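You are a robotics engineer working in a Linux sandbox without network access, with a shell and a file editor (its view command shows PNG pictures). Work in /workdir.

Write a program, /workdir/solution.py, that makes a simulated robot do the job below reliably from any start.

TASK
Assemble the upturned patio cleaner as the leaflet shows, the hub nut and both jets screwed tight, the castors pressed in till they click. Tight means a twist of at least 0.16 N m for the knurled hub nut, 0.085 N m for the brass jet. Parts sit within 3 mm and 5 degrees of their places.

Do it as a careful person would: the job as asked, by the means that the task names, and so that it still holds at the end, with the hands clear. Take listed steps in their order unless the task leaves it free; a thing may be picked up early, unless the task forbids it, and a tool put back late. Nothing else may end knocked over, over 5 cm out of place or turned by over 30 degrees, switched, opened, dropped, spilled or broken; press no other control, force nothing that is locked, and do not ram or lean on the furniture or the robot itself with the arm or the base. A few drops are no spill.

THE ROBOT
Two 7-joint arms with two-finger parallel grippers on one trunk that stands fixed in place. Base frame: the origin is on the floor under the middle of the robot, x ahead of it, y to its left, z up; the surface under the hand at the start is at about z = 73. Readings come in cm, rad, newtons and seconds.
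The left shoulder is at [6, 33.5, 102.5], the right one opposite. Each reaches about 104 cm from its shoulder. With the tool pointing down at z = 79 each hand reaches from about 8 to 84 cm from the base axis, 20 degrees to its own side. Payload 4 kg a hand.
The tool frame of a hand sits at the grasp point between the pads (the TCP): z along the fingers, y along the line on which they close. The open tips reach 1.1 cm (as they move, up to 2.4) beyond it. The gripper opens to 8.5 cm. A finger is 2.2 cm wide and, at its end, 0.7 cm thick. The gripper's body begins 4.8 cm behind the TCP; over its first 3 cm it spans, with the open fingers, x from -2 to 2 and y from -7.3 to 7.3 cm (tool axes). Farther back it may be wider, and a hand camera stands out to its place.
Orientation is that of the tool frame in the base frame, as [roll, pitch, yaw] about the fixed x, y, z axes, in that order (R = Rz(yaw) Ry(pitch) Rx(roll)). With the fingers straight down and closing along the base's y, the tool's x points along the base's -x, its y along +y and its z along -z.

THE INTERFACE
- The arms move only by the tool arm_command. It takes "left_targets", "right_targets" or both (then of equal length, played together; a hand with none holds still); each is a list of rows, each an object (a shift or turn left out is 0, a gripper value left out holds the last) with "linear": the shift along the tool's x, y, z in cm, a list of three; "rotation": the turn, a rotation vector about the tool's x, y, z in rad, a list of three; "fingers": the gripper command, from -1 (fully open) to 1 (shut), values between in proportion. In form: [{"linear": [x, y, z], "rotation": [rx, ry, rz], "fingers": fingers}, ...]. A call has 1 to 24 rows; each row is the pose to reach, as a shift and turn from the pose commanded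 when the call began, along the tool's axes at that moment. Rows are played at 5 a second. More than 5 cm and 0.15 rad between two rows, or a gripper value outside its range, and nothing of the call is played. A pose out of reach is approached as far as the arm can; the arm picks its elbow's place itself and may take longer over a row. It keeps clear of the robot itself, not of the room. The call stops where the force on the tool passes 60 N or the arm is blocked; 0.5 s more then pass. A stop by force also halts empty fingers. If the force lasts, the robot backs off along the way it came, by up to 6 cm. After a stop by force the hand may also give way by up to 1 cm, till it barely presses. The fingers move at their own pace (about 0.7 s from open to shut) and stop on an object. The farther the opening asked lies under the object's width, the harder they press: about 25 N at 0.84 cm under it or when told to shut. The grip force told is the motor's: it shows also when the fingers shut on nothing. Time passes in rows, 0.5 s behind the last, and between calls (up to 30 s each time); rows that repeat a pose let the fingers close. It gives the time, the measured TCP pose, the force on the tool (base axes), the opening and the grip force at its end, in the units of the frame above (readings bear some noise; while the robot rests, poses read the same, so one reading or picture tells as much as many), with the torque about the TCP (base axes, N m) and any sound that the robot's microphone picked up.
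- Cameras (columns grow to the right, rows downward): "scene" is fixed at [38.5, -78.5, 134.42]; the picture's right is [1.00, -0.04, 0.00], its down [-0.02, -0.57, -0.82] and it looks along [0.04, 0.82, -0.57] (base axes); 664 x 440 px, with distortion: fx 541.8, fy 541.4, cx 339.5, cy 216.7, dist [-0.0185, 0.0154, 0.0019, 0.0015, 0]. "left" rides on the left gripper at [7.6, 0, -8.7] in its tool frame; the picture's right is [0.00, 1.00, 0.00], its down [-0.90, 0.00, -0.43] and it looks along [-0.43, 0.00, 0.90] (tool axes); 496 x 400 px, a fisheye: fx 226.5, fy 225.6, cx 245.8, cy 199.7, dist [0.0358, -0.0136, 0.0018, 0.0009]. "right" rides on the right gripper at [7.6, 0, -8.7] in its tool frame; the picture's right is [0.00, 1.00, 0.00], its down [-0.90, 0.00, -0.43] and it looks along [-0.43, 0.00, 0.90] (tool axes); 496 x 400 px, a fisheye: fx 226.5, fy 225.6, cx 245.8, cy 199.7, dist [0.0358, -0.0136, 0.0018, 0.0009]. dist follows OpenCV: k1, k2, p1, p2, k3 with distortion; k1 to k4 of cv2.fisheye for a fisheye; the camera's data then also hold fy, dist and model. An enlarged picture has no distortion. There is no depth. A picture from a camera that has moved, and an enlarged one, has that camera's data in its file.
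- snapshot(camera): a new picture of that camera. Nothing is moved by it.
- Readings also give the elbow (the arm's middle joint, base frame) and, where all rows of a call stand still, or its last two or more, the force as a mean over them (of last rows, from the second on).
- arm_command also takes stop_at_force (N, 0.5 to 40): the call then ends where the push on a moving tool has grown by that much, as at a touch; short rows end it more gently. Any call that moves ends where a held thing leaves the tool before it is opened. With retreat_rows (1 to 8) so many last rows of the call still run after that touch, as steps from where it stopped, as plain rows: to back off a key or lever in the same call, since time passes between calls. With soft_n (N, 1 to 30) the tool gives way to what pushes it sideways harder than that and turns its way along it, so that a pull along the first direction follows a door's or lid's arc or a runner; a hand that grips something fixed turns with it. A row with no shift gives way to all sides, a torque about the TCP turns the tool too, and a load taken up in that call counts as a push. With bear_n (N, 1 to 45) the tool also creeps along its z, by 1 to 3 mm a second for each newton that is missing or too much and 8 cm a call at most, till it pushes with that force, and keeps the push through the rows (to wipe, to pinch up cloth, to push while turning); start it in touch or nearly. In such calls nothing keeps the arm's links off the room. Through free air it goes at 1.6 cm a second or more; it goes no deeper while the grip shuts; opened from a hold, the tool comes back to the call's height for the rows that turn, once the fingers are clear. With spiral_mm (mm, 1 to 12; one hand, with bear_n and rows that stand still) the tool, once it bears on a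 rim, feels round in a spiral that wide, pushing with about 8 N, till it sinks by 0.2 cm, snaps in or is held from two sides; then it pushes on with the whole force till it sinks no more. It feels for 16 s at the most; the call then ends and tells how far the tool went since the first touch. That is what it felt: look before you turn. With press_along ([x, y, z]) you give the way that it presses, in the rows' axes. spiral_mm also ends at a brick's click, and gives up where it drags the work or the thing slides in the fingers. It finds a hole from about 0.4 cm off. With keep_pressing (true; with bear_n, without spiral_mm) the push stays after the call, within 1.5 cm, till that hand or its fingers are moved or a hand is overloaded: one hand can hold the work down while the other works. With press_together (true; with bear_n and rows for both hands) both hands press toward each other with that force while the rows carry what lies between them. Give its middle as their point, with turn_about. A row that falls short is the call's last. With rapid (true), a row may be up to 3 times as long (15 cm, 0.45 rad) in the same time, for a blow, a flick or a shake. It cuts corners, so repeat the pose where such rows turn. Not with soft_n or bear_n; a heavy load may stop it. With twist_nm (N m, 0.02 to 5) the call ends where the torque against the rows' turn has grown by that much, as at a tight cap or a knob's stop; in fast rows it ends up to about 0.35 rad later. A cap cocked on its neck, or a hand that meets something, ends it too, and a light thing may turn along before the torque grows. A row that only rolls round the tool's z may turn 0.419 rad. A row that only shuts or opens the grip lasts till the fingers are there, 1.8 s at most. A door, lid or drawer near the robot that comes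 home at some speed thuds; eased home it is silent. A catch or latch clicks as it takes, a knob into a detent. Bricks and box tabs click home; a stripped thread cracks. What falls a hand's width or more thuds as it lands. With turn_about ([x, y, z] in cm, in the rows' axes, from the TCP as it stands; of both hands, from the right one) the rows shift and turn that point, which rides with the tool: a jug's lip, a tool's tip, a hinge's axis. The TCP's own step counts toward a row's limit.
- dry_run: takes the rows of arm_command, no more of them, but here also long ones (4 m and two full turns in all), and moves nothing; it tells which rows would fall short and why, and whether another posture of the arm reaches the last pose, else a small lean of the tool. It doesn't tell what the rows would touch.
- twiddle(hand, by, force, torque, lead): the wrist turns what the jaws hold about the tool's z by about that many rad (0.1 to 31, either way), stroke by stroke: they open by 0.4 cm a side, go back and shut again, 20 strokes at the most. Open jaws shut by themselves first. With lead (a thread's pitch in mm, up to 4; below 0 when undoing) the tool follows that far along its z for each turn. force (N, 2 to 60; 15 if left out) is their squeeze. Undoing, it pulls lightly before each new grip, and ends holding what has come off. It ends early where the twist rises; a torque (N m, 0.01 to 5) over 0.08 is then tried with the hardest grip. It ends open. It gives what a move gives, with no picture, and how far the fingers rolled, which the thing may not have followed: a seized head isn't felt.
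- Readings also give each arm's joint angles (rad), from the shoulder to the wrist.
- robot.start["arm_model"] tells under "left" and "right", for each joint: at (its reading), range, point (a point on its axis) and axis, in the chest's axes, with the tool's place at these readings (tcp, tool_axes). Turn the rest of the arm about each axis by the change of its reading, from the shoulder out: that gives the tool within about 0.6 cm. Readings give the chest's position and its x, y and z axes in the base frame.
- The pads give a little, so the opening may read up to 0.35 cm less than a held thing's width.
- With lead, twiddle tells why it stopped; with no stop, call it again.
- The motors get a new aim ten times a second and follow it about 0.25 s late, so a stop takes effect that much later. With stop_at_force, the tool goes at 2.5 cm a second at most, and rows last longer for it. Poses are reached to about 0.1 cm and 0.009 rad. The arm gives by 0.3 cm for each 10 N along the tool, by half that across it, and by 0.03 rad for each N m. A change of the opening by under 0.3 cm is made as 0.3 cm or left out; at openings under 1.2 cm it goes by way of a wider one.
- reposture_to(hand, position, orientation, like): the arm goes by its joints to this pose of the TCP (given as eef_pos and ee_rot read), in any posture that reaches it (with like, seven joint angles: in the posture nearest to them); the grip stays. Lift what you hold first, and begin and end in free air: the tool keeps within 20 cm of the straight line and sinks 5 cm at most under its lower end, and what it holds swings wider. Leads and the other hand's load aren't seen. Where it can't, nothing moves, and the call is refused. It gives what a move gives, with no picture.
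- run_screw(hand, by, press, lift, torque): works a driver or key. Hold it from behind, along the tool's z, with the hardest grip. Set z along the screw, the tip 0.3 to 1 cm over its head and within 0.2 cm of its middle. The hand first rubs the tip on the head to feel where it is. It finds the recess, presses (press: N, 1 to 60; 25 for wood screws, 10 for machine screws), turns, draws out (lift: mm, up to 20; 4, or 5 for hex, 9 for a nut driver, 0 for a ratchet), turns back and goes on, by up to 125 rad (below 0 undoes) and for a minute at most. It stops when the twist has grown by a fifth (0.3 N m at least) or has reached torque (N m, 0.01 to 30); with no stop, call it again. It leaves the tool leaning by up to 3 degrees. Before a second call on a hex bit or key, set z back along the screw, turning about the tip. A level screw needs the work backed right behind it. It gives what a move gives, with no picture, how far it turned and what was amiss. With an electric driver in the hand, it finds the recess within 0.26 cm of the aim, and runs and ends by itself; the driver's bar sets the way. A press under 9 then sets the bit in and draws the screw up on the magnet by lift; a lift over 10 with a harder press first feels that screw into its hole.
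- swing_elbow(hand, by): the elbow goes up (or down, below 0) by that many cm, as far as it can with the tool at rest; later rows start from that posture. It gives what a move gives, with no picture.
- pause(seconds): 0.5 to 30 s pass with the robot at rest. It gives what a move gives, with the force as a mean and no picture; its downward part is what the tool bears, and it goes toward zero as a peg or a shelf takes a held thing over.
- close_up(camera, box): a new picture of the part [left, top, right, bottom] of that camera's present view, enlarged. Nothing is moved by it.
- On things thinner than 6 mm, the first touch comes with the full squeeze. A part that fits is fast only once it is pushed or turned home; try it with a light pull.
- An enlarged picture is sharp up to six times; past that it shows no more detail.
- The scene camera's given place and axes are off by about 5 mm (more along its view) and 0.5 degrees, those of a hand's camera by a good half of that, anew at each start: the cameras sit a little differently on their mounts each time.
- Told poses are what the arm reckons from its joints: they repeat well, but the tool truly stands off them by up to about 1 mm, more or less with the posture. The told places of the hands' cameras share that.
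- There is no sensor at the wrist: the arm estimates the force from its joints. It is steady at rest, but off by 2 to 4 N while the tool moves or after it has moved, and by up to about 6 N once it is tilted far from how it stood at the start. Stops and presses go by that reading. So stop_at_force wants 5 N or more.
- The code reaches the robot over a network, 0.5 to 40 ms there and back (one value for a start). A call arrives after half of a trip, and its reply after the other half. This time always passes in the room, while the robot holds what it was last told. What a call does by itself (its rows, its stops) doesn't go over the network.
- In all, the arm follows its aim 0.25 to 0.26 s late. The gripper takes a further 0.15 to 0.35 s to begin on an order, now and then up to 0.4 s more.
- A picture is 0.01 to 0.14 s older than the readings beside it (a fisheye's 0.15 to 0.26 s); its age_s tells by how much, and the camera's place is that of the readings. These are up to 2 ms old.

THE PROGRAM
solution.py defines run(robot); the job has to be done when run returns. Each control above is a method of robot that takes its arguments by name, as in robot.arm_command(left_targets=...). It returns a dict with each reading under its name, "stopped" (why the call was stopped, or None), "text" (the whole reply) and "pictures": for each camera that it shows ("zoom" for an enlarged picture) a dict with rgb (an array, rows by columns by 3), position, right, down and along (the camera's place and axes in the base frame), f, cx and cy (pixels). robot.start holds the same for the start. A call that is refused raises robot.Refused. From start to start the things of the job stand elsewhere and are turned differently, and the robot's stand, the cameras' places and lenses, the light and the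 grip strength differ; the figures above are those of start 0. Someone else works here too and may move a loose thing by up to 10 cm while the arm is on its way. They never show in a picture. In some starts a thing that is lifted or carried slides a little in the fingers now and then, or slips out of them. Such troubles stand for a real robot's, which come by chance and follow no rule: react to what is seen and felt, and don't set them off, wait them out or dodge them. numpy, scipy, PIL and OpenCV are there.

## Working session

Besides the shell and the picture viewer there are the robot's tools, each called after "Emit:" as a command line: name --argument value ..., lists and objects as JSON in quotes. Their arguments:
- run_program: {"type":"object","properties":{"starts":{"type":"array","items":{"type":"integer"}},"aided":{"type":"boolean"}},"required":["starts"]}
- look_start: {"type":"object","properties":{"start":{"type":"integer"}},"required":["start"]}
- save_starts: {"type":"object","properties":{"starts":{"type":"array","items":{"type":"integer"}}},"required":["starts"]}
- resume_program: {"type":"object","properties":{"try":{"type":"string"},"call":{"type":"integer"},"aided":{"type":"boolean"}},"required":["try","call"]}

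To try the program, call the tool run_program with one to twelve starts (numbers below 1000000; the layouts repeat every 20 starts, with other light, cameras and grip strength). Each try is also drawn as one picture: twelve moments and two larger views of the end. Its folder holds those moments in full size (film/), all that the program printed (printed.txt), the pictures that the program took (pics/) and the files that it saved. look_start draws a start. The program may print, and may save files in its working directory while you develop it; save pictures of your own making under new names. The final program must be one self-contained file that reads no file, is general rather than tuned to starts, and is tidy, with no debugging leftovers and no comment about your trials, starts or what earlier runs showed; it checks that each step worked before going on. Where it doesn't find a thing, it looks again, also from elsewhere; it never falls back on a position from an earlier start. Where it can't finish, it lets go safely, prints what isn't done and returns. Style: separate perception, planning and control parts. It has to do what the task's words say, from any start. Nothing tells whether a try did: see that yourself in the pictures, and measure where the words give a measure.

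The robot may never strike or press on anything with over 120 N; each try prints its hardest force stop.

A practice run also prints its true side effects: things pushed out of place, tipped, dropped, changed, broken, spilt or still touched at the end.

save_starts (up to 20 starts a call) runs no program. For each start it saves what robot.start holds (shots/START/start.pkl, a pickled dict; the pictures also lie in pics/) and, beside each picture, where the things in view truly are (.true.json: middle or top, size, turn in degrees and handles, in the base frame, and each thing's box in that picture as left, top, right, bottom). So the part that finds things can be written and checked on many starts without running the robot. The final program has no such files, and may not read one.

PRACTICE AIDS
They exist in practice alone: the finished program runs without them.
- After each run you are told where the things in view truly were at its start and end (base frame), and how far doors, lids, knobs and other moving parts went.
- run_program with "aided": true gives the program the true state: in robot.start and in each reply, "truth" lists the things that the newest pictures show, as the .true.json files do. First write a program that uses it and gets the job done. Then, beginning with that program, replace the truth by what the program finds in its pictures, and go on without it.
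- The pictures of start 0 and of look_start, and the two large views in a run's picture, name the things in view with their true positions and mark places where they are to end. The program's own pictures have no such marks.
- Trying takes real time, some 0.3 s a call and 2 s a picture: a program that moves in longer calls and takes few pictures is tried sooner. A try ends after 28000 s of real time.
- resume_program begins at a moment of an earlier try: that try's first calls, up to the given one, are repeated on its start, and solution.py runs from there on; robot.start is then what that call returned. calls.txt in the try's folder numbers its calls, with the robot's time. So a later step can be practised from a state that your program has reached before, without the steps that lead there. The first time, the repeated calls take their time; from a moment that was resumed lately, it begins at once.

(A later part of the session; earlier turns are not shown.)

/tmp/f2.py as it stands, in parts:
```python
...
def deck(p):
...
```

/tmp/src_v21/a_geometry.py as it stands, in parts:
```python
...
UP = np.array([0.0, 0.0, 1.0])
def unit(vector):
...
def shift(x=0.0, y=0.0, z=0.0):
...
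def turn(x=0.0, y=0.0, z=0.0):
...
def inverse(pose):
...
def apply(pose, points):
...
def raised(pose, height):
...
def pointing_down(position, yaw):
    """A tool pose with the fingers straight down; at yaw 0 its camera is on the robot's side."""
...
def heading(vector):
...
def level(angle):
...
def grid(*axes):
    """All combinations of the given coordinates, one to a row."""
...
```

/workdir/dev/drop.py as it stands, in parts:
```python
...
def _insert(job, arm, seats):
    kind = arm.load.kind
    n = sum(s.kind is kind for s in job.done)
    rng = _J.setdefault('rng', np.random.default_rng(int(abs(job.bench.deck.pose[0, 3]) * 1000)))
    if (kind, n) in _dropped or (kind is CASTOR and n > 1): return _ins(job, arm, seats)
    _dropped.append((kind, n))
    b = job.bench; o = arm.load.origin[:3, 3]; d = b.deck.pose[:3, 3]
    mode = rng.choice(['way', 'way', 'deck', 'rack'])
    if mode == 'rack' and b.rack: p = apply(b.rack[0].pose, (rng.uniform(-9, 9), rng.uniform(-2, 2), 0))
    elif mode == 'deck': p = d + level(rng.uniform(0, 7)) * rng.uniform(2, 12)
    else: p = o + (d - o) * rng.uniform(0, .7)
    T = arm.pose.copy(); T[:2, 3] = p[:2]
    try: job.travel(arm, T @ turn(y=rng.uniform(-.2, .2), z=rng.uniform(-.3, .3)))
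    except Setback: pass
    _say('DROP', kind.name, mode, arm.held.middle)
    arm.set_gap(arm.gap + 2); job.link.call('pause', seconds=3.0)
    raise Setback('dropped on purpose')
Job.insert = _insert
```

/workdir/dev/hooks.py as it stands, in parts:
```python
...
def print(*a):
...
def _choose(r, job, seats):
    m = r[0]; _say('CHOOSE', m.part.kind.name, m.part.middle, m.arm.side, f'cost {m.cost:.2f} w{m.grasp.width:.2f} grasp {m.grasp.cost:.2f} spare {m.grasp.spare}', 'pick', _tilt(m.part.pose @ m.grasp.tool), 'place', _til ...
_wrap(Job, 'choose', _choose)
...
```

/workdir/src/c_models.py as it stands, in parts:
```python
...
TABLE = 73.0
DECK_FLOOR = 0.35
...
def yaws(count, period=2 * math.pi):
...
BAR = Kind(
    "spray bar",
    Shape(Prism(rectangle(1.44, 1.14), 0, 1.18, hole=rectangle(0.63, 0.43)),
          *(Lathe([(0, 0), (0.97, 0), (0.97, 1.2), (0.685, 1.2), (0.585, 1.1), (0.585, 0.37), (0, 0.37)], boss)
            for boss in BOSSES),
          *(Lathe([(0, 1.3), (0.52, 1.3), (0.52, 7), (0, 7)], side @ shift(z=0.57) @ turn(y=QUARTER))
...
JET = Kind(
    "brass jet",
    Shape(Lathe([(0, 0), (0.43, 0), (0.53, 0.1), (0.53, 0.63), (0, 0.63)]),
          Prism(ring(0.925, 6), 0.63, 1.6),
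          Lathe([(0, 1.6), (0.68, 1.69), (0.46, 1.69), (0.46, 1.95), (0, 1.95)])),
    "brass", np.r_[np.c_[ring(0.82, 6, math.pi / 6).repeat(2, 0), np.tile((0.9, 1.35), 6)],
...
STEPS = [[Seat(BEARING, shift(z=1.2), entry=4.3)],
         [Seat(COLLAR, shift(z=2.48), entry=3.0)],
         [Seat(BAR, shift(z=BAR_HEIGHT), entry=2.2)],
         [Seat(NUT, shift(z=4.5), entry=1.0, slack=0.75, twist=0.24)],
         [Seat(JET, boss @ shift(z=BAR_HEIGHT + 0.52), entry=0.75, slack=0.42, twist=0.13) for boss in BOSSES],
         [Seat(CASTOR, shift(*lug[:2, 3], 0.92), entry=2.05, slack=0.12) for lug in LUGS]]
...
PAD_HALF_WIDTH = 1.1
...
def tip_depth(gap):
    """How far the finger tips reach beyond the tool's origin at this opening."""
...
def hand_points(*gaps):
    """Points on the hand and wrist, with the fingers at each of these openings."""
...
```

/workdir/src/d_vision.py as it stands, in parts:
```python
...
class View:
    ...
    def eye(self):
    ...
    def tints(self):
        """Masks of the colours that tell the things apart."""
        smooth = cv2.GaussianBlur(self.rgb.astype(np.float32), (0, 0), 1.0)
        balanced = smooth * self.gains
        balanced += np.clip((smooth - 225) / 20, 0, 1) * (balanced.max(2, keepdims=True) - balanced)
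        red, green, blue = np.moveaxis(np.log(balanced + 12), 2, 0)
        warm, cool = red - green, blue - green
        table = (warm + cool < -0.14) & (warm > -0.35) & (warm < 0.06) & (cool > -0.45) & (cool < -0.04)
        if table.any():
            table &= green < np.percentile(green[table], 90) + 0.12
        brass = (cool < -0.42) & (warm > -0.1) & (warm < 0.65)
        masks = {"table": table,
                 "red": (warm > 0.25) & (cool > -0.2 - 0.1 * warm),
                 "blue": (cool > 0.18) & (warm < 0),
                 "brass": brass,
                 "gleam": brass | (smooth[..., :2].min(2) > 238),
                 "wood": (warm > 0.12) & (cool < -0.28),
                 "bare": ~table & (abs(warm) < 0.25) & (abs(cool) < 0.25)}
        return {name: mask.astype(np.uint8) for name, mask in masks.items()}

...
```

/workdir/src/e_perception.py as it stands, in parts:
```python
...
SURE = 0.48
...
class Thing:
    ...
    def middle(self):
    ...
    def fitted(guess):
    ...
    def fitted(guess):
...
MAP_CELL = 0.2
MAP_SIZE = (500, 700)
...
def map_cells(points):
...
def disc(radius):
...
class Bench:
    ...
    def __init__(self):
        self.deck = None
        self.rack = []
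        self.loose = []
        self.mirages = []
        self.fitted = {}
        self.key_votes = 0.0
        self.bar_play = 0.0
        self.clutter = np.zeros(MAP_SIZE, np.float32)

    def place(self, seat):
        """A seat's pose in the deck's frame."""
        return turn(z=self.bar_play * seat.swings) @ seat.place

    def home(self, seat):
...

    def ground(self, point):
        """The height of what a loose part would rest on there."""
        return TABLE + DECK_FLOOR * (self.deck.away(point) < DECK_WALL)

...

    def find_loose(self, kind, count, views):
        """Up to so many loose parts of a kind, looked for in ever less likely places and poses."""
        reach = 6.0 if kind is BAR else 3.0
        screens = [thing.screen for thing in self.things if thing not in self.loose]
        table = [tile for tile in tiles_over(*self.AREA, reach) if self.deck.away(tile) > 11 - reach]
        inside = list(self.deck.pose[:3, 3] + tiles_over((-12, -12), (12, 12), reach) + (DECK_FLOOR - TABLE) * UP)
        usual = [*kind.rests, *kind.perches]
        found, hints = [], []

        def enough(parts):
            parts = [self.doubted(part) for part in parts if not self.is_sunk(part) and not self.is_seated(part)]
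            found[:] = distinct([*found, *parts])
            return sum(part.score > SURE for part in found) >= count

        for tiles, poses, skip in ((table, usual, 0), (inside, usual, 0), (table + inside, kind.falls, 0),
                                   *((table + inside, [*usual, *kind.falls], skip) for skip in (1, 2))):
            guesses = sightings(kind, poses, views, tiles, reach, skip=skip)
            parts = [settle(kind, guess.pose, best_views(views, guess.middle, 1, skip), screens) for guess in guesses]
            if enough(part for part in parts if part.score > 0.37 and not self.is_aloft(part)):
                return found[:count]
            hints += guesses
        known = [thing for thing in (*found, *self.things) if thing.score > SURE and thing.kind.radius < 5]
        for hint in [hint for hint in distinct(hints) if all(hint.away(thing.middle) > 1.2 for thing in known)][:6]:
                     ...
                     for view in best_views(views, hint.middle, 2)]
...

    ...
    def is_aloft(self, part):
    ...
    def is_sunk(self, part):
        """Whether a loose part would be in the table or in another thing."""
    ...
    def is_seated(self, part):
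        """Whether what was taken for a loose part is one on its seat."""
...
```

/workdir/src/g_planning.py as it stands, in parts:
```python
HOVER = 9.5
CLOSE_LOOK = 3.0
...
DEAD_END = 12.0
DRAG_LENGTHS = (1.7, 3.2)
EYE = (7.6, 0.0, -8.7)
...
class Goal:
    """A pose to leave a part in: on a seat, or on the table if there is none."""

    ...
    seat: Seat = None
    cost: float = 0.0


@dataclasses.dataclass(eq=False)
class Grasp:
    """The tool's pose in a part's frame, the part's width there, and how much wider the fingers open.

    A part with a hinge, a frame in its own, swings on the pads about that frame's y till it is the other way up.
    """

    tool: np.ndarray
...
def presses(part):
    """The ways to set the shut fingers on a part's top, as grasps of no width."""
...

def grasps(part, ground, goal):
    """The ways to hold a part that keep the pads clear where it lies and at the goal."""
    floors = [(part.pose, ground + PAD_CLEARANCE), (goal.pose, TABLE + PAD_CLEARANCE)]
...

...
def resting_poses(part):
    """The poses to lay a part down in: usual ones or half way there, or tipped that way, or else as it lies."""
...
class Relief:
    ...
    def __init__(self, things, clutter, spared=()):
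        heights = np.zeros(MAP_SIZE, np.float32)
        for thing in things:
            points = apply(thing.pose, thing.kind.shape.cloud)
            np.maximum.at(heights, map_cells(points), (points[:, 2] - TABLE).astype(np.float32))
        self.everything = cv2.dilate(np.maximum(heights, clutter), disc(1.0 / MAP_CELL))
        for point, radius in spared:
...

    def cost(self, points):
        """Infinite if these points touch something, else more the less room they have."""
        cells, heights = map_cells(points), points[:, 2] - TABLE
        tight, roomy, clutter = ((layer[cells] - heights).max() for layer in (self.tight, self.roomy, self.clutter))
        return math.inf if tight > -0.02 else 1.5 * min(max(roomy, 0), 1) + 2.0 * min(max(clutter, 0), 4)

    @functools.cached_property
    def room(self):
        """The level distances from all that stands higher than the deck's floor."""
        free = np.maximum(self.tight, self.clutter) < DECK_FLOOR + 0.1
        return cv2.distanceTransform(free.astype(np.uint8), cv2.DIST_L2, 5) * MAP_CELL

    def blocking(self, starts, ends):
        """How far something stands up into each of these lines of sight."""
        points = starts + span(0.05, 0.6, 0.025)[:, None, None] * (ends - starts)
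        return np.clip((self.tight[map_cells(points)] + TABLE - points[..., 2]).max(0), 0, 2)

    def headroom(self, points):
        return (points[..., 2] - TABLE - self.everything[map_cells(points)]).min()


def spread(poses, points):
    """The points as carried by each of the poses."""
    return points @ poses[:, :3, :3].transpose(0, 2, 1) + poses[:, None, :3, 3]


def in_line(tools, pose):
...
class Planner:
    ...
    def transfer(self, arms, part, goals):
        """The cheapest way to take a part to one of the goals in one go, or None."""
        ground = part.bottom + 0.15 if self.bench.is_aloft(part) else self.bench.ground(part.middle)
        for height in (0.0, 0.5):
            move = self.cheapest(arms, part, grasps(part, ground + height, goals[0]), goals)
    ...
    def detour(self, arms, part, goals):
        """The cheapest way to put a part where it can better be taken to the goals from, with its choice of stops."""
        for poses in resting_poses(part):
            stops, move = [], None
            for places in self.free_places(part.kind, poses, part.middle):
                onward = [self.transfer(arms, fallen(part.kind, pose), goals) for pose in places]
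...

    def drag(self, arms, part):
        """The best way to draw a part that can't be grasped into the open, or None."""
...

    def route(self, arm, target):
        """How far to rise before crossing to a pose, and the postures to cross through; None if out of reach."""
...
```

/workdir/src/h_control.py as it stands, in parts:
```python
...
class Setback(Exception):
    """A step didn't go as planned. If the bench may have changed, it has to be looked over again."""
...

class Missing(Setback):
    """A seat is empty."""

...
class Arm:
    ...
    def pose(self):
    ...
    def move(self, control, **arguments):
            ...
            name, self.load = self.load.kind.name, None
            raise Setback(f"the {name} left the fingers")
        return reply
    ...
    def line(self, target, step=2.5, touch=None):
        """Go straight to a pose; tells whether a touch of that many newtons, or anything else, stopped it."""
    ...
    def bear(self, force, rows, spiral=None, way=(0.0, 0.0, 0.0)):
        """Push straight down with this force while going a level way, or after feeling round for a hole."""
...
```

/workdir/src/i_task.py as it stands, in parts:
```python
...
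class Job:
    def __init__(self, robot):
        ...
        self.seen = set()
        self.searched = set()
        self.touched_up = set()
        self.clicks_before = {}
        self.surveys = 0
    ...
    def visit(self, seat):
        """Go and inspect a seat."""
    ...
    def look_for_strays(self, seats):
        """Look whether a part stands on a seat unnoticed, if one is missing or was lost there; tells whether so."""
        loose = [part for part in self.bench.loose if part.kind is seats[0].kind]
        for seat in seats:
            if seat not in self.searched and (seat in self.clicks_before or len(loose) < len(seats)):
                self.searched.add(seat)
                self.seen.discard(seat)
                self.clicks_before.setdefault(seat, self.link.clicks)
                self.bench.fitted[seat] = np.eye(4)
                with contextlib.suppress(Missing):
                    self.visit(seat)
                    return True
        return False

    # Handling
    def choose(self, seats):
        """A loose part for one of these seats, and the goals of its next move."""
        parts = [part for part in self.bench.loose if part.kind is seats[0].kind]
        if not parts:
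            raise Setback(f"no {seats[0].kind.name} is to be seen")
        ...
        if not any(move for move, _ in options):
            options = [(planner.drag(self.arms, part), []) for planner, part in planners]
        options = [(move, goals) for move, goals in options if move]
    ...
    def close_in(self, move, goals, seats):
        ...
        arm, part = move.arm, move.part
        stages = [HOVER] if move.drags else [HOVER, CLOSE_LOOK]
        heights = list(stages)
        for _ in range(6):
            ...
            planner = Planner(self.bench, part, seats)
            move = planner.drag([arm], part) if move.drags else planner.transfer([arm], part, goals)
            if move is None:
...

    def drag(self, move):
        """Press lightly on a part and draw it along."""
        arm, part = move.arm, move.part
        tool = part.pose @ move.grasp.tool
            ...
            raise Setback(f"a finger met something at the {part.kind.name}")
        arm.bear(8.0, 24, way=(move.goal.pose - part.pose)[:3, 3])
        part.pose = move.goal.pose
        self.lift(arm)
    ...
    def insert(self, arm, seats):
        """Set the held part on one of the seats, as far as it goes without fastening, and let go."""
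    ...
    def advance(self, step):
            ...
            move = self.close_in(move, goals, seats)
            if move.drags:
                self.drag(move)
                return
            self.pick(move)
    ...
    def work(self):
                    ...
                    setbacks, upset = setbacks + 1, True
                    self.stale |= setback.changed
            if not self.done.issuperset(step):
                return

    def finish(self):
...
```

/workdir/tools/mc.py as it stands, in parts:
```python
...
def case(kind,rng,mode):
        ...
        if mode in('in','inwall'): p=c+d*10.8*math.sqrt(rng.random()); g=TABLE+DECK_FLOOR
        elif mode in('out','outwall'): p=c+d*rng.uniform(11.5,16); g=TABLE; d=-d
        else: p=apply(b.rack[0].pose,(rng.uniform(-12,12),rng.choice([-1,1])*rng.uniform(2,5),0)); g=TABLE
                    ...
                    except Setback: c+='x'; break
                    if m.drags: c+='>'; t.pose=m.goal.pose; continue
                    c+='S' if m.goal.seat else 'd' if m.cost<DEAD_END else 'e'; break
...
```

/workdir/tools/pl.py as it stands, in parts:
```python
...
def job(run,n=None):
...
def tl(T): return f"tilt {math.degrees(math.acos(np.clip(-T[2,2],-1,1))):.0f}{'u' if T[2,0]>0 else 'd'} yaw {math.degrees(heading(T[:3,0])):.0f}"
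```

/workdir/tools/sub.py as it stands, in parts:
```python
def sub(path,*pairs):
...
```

```bash
cd /workdir && python3 - <<'E'
import sys; sys.path.insert(0,'tools')
from sub import sub
sub('d','table = (warm + cool < -0.14) & (warm > -0.35) & (warm < 0.06) & (cool > -0.45) & (cool < -0.04)','table = (warm + cool < -0.16) & (warm > -0.27) & (warm < 0.03) & (cool > -0.39) & (cool < -0.09)')
sub('e','''        self.loose = []
        for kind, count in wanted.items():
            self.loose += self.find_loose(kind, count, wide if kind is BAR else close)
''','''        self.loose = []
        usual = [part for kind, count in wanted.items()
                 for part in self.find_loose(kind, count, wide if kind is BAR else close, thorough=False)]
        for part in sorted(usual, key=lambda part: -part.evidence):
            if part.score > SURE and not self.is_sunk(part):
                self.loose.append(part)
        for kind, count in wanted.items():
            if len(self.loose_of(kind)) < count:
                self.loose = [part for part in self.loose if part.kind is not kind]
                self.loose += self.find_loose(kind, count, wide if kind is BAR else close, thorough=True)
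''',
'''    def find_loose(self, kind, count, views):
        """Up to so many loose parts of a kind, looked for in ever less likely places and poses."""
''','''    def find_loose(self, kind, count, views, thorough):
        """Up to so many loose parts of a kind, looked for on the table and, if thorough, wherever they may fall."""
''',
'''            if enough(part for part in parts if part.score > 0.37 and not self.is_aloft(part)):
''','''            if enough(part for part in parts if part.score > 0.37 and not self.is_aloft(part)) or not thorough:
''',
'''    def ground(self, point):
''','''    def loose_of(self, kind):
        return [part for part in self.loose if part.kind is kind]

    def ground(self, point):
''')
sub('g','''    cost: float

    @property
    def drags(self):
        """Whether the part is drawn along under the shut fingers instead of being carried."""
        return self.grasp.width == 0
''','''    cost: float


@dataclasses.dataclass(eq=False)
class Slide(Move):
    """A move in which the shut fingers go a level stroke, pressing on the part's top or else pushing its side."""

    stroke: np.ndarray
    pressing: bool
''',
'''def grasps(part, ground, goal):
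''','''def pushes(part, ground, ahead, run_up):
    """The ways to set the shut fingers down behind a part, leaning back to reach under what is over it."""
    cloud = apply(part.pose, part.kind.shape.cloud) - part.middle
    for tilt, side in itertools.product((0.0, 0.3, 0.45), yaws(2)):
        tool = pointing_down((*part.middle[:2], ground), heading(ahead)) @ turn(y=-tilt) @ side
        tips = grid((-PAD_HALF_WIDTH, PAD_HALF_WIDTH), [0.0], [tip_depth(0.0)]) @ tool[:3, :3].T
        step = ((cloud @ ahead).min() - run_up - (tips @ ahead).max()) * ahead + (0.2 - tips[:, 2].min()) * UP
        yield Grasp(inverse(part.pose) @ shift(*step) @ tool, 0.0, 1.0 + tilt, spare=0.0)


def grasps(part, ground, goal):
''',
'''        heights = np.zeros(MAP_SIZE, np.float32)
        for thing in things:
            points = apply(thing.pose, thing.kind.shape.cloud)
            np.maximum.at(heights, map_cells(points), (points[:, 2] - TABLE).astype(np.float32))
''','''        self.points = np.vstack([np.zeros((0, 3)), *(apply(thing.pose, thing.kind.shape.cloud) for thing in things)])
        heights = np.zeros(MAP_SIZE, np.float32)
        np.maximum.at(heights, map_cells(self.points), (self.points[:, 2] - TABLE).astype(np.float32))
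''',
'''    def cost(self, points):
        """Infinite if these points touch something, else more the less room they have."""
        cells, heights = map_cells(points), points[:, 2] - TABLE
''','''    @functools.cached_property
    def undersides(self):
        """How far down things reach toward the table or the deck's floor; zero where there are none."""
        points = self.points[self.points[:, 2] > TABLE + DECK_FLOOR + 0.1]
        heights = np.full(MAP_SIZE, 99.0, np.float32)
        np.minimum.at(heights, map_cells(points), (points[:, 2] - TABLE).astype(np.float32))
        heights = cv2.erode(heights, disc(0.2 / MAP_CELL))
        return heights * (heights < 99.0)

    def covers(self, part):
        """Whether something hangs over a part, so that it can't be lifted."""
        points = apply(part.pose, part.kind.shape.cloud)
        return self.undersides[map_cells(points)].max() > points[:, 2].max() - TABLE - 0.1

    def cost(self, points, ducking=False):
        """Infinite if these points are in or, unless ducking, under something, else more the less room they have."""
        cells, heights = map_cells(points), points[:, 2] - TABLE
        if ducking:
            heights = np.where(heights < self.undersides[cells] - 0.2, np.inf, heights)
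''',
'''        ground = part.bottom + 0.15 if self.bench.is_aloft(part) else self.bench.ground(part.middle)
        for height''','''        if self.relief.covers(part):
            return None
        ground = part.bottom + 0.15 if self.bench.is_aloft(part) else self.bench.ground(part.middle)
        for height''',
'''        for poses in resting_poses(part):
            stops, move = [], None
''','''        for poses in () if self.relief.covers(part) else resting_poses(part):
            stops, move = [], None
''','DRAG_LENGTHS = (1.7, 3.2)','SLIDE_LENGTHS = (0.5, 0.8, 1.2, 1.8, 3.2)')
s=open('src/g_planning.py').read()
a=s.index('    def drag(self, arms, part):'); b=s.index('    def route(self')
s=s[:a]+'''    def slides(self, arm, part, options, ways, run_up):
        """The ways to slide a part from the best of these fingertip poses, by pressing if there is no run-up."""
        fingers = hand_points(0.0)
        options = sorted(options, key=lambda grasp: grasp.cost + self.relief.cost(apply(part.pose @ grasp.tool, fingers)))
        tools = [part.pose @ grasp.tool for grasp in options[:60]]
        costs = self.costs(arm, tools, 0.0) + [grasp.cost for grasp in options[:60]]
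        for index, way in itertools.product(np.argsort(costs)[:8], ways):
            stroke = way + run_up * unit(way)
            sweep = (self.relief.cost(apply(shift(*share * stroke) @ tools[index], fingers), ducking=run_up > 0)
                     for share in (0.25, 0.5, 0.75, 1.0))
            cost = costs[index] + 0.2 * sum(sweep) if np.isfinite(costs[index]) else np.inf
            yield Slide(arm, part, options[index], Goal(shift(*way) @ part.pose), cost, stroke, run_up == 0)

    def free(self, arms, part):
        """The best way to slide a part that can't be taken toward the open, or None."""
        cloud = apply(part.pose, part.kind.shape.cloud[::len(part.kind.shape.cloud) // 150])

        def gain(way):
            rooms = self.relief.room[map_cells(cloud + np.multiply.outer((0.0, 0.5, 1.0), way[None]))]
            return np.where(rooms > 0, np.sqrt(rooms), -4.0).mean(1) @ (-3, 1, 2)

        rays = [[way for way in np.outer(SLIDE_LENGTHS, level(index * math.pi / 8)) if gain(way) > 0.3]
                for index in range(16)]
        moves = []
        for arm in arms:
            moves += self.slides(arm, part, list(presses(part)), sum(rays, []), 0.0)
            for ways, run_up in itertools.product(filter(None, rays), (0.4, 1.2)):
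                moves += self.slides(arm, part, pushes(part, self.bench.ground(part.middle), unit(ways[0]), run_up),
                                     ways, run_up)
        for move in moves:
            move.cost -= 2 * gain((move.goal.pose - part.pose)[:3, 3])
        return min((move for move in moves if np.isfinite(move.cost)), key=lambda move: move.cost, default=None)

'''+s[b:]
open('src/g_planning.py','w').write(s)
sub('i','planner.drag(self.arms, part)','planner.free(self.arms, part)',
'''        stages = [HOVER] if move.drags else [HOVER, CLOSE_LOOK]
''','''        sliding = isinstance(move, Slide)
        stages = [HOVER] if sliding else [HOVER, CLOSE_LOOK]
''','planner.drag([arm], part) if move.drags else','planner.free([arm], part) if sliding else',
'''    def drag(self, move):
        """Press lightly on a part and draw it along."""
''','''    def slide(self, move):
        """Draw a part along under a light press, or push it."""
''','''        arm.bear(8.0, 24, way=(move.goal.pose - part.pose)[:3, 3])
''','''        if move.pressing:
            arm.bear(8.0, 24, way=move.stroke)
        else:
            arm.line(shift(*move.stroke) @ arm.pose, 0.2, touch=7.0)
            arm.line(raised(tool, 0.1), 0.5)
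''','''            if move.drags:
                self.drag(move)
''','''            if isinstance(move, Slide):
                self.slide(move)
''',
'''        """Look whether a part stands on a seat unnoticed, if one is missing or was lost there; tells whether so."""
        loose = [part for part in self.bench.loose if part.kind is seats[0].kind]
        for seat in seats:
            if seat not in self.searched and (seat in self.clicks_before or len(loose) < len(seats)):
                self.searched.add(seat)
                self.seen.discard(seat)
                self.clicks_before.setdefault(seat, self.link.clicks)
                self.bench.fitted[seat] = np.eye(4)
                with contextlib.suppress(Missing):
                    self.visit(seat)
                    return True
        return False
''','''        """Look whether a part stands on a seat unnoticed, if one is missing or was lost; tells whether so."""
        bench, kind = self.bench, seats[0].kind
        for seat in seats:
            if seat not in self.searched and (kind in self.lost or len(bench.loose_of(kind)) < len(seats)):
                self.searched.add(seat)
                self.seen.discard(seat)
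                self.clicks_before.setdefault(seat, self.link.clicks)
                bench.fitted[seat] = np.eye(4)
                bench.loose = [part for part in bench.loose if not bench.is_seated(part)]
                with contextlib.suppress(Missing):
                    self.visit(seat)
                    for part in sorted(bench.loose_of(kind), key=lambda part: -part.score)[len(seats) - 1:]:
                        bench.loose.remove(part)
                    return True
        self.lost.discard(kind)
        return False
''',
'''        parts = [part for part in self.bench.loose if part.kind is seats[0].kind]
''','''        parts = self.bench.loose_of(seats[0].kind)
''',
'''        self.searched = set()
''','''        self.searched = set()
        self.lost = set()
''',
'''                    self.stale |= setback.changed
''','''                    self.stale |= setback.changed
                    if isinstance(setback, Slip):
                        self.lost.add(step[0].kind)
''')
sub('h','''class Missing(Setback):
''','''class Slip(Setback):
    """A part left the fingers."""


class Missing(Setback):
''','raise Setback(f"the {name} left the fingers")','raise Slip(f"the {name} left the fingers")')
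sub('/workdir/dev/hooks.py',"'DRAG' if m.drags else","f'SLIDE {m.stroke} {m.pressing}' if isinstance(m, Slide) else")
sub('/workdir/dev/drop.py',"raise Setback('dropped on purpose')","raise Slip('dropped on purpose')")
sub('/workdir/tools/mc.py',"if m.drags: c+='>'","if isinstance(m,Slide): c+='>' if m.pressing else '}'",
"        elif mode in('out'","        elif mode=='bar': p=apply(b.deck.pose,(rng.uniform(-9,9),rng.uniform(-.8,.8),0)); g=TABLE+DECK_FLOOR\n        elif mode in('out'")
E
cat > /tmp/t.py <<'E'
import sys; sys.path.insert(0,'/workdir/tools')
from pl import *
J=job('027_start49',665); t=J.bench.loose_of(JET)[0]; t.pose=shift(.13,-.09)@t.pose
for i in range(4):
    t0=time.time(); m,g=J.choose([s for s in STEPS[4] if s not in J.done]); print(type(m).__name__,m.cost,tl(t.pose@m.grasp.tool),apply(inverse(J.bench.deck.pose),t.middle),getattr(m,'stroke',''),getattr(m,'pressing',''),time.time()-t0)
    if not isinstance(m,Slide): break
    t.pose=m.goal.pose
E
python3 /tmp/t.py; export OMP_NUM_THREADS=1 OPENBLAS_NUM_THREADS=1; (timeout 400 python3 tools/sv.py 027_start50:143 027_start50:210 027_start50:282 027_start47:425 027_start45:65 > /tmp/a.txt 2>&1 &) ; timeout 400 python3 tools/mc.py JET 14 bar,inwall; cat /tmp/a.txt
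```

```text
Slide -4.485438290443394 tilt 17d yaw -180 [-4.62 -0.07  1.15] [0.9 0.  0. ] False 0.9465768337249756
Slide -16.40570180145998 tilt 0d yaw -180 [-4.58 -0.57  1.14] [3.2 0.  0. ] True 0.832465410232544
Move 4.060948861901451 tilt 0u yaw 135 [-4.34 -3.76  1.14]   1.6126530170440674
JET bar >d >S >d }>d x x }x >>d - >d >S }x >d >S  1.8s
JET inwall >d >S >d >S >e >d >e >d >d >d >d >d >e >d  8.7s
```

```bash
cd /workdir; cat /tmp/a.txt 2>/dev/null | tail -40; ls; ls runs 2>/dev/null | tail -20; ps aux | grep python | head
```

```text
dev
pics
runs
shots
solution.py
src
start0
tools
020_start28
021_start20
022_start31
022_start32
022_start33
022_start34
023_start32
024_start32
025_start33
026_start31
027_start42
027_start43
027_start45
027_start46
027_start47
027_start49
027_start50
027_start51
027_start52
027_start53
agent     7645  0.0  0.0   7696  3072 ?        S    05:12   0:00 timeout 400 python3 tools/sv.py 027_start50:143 027_start50:210 027_start50:282 027_start47:425 027_start45:65
agent     7672  0.0  0.0   4320  2628 ?        S    05:15   0:00 grep python
```

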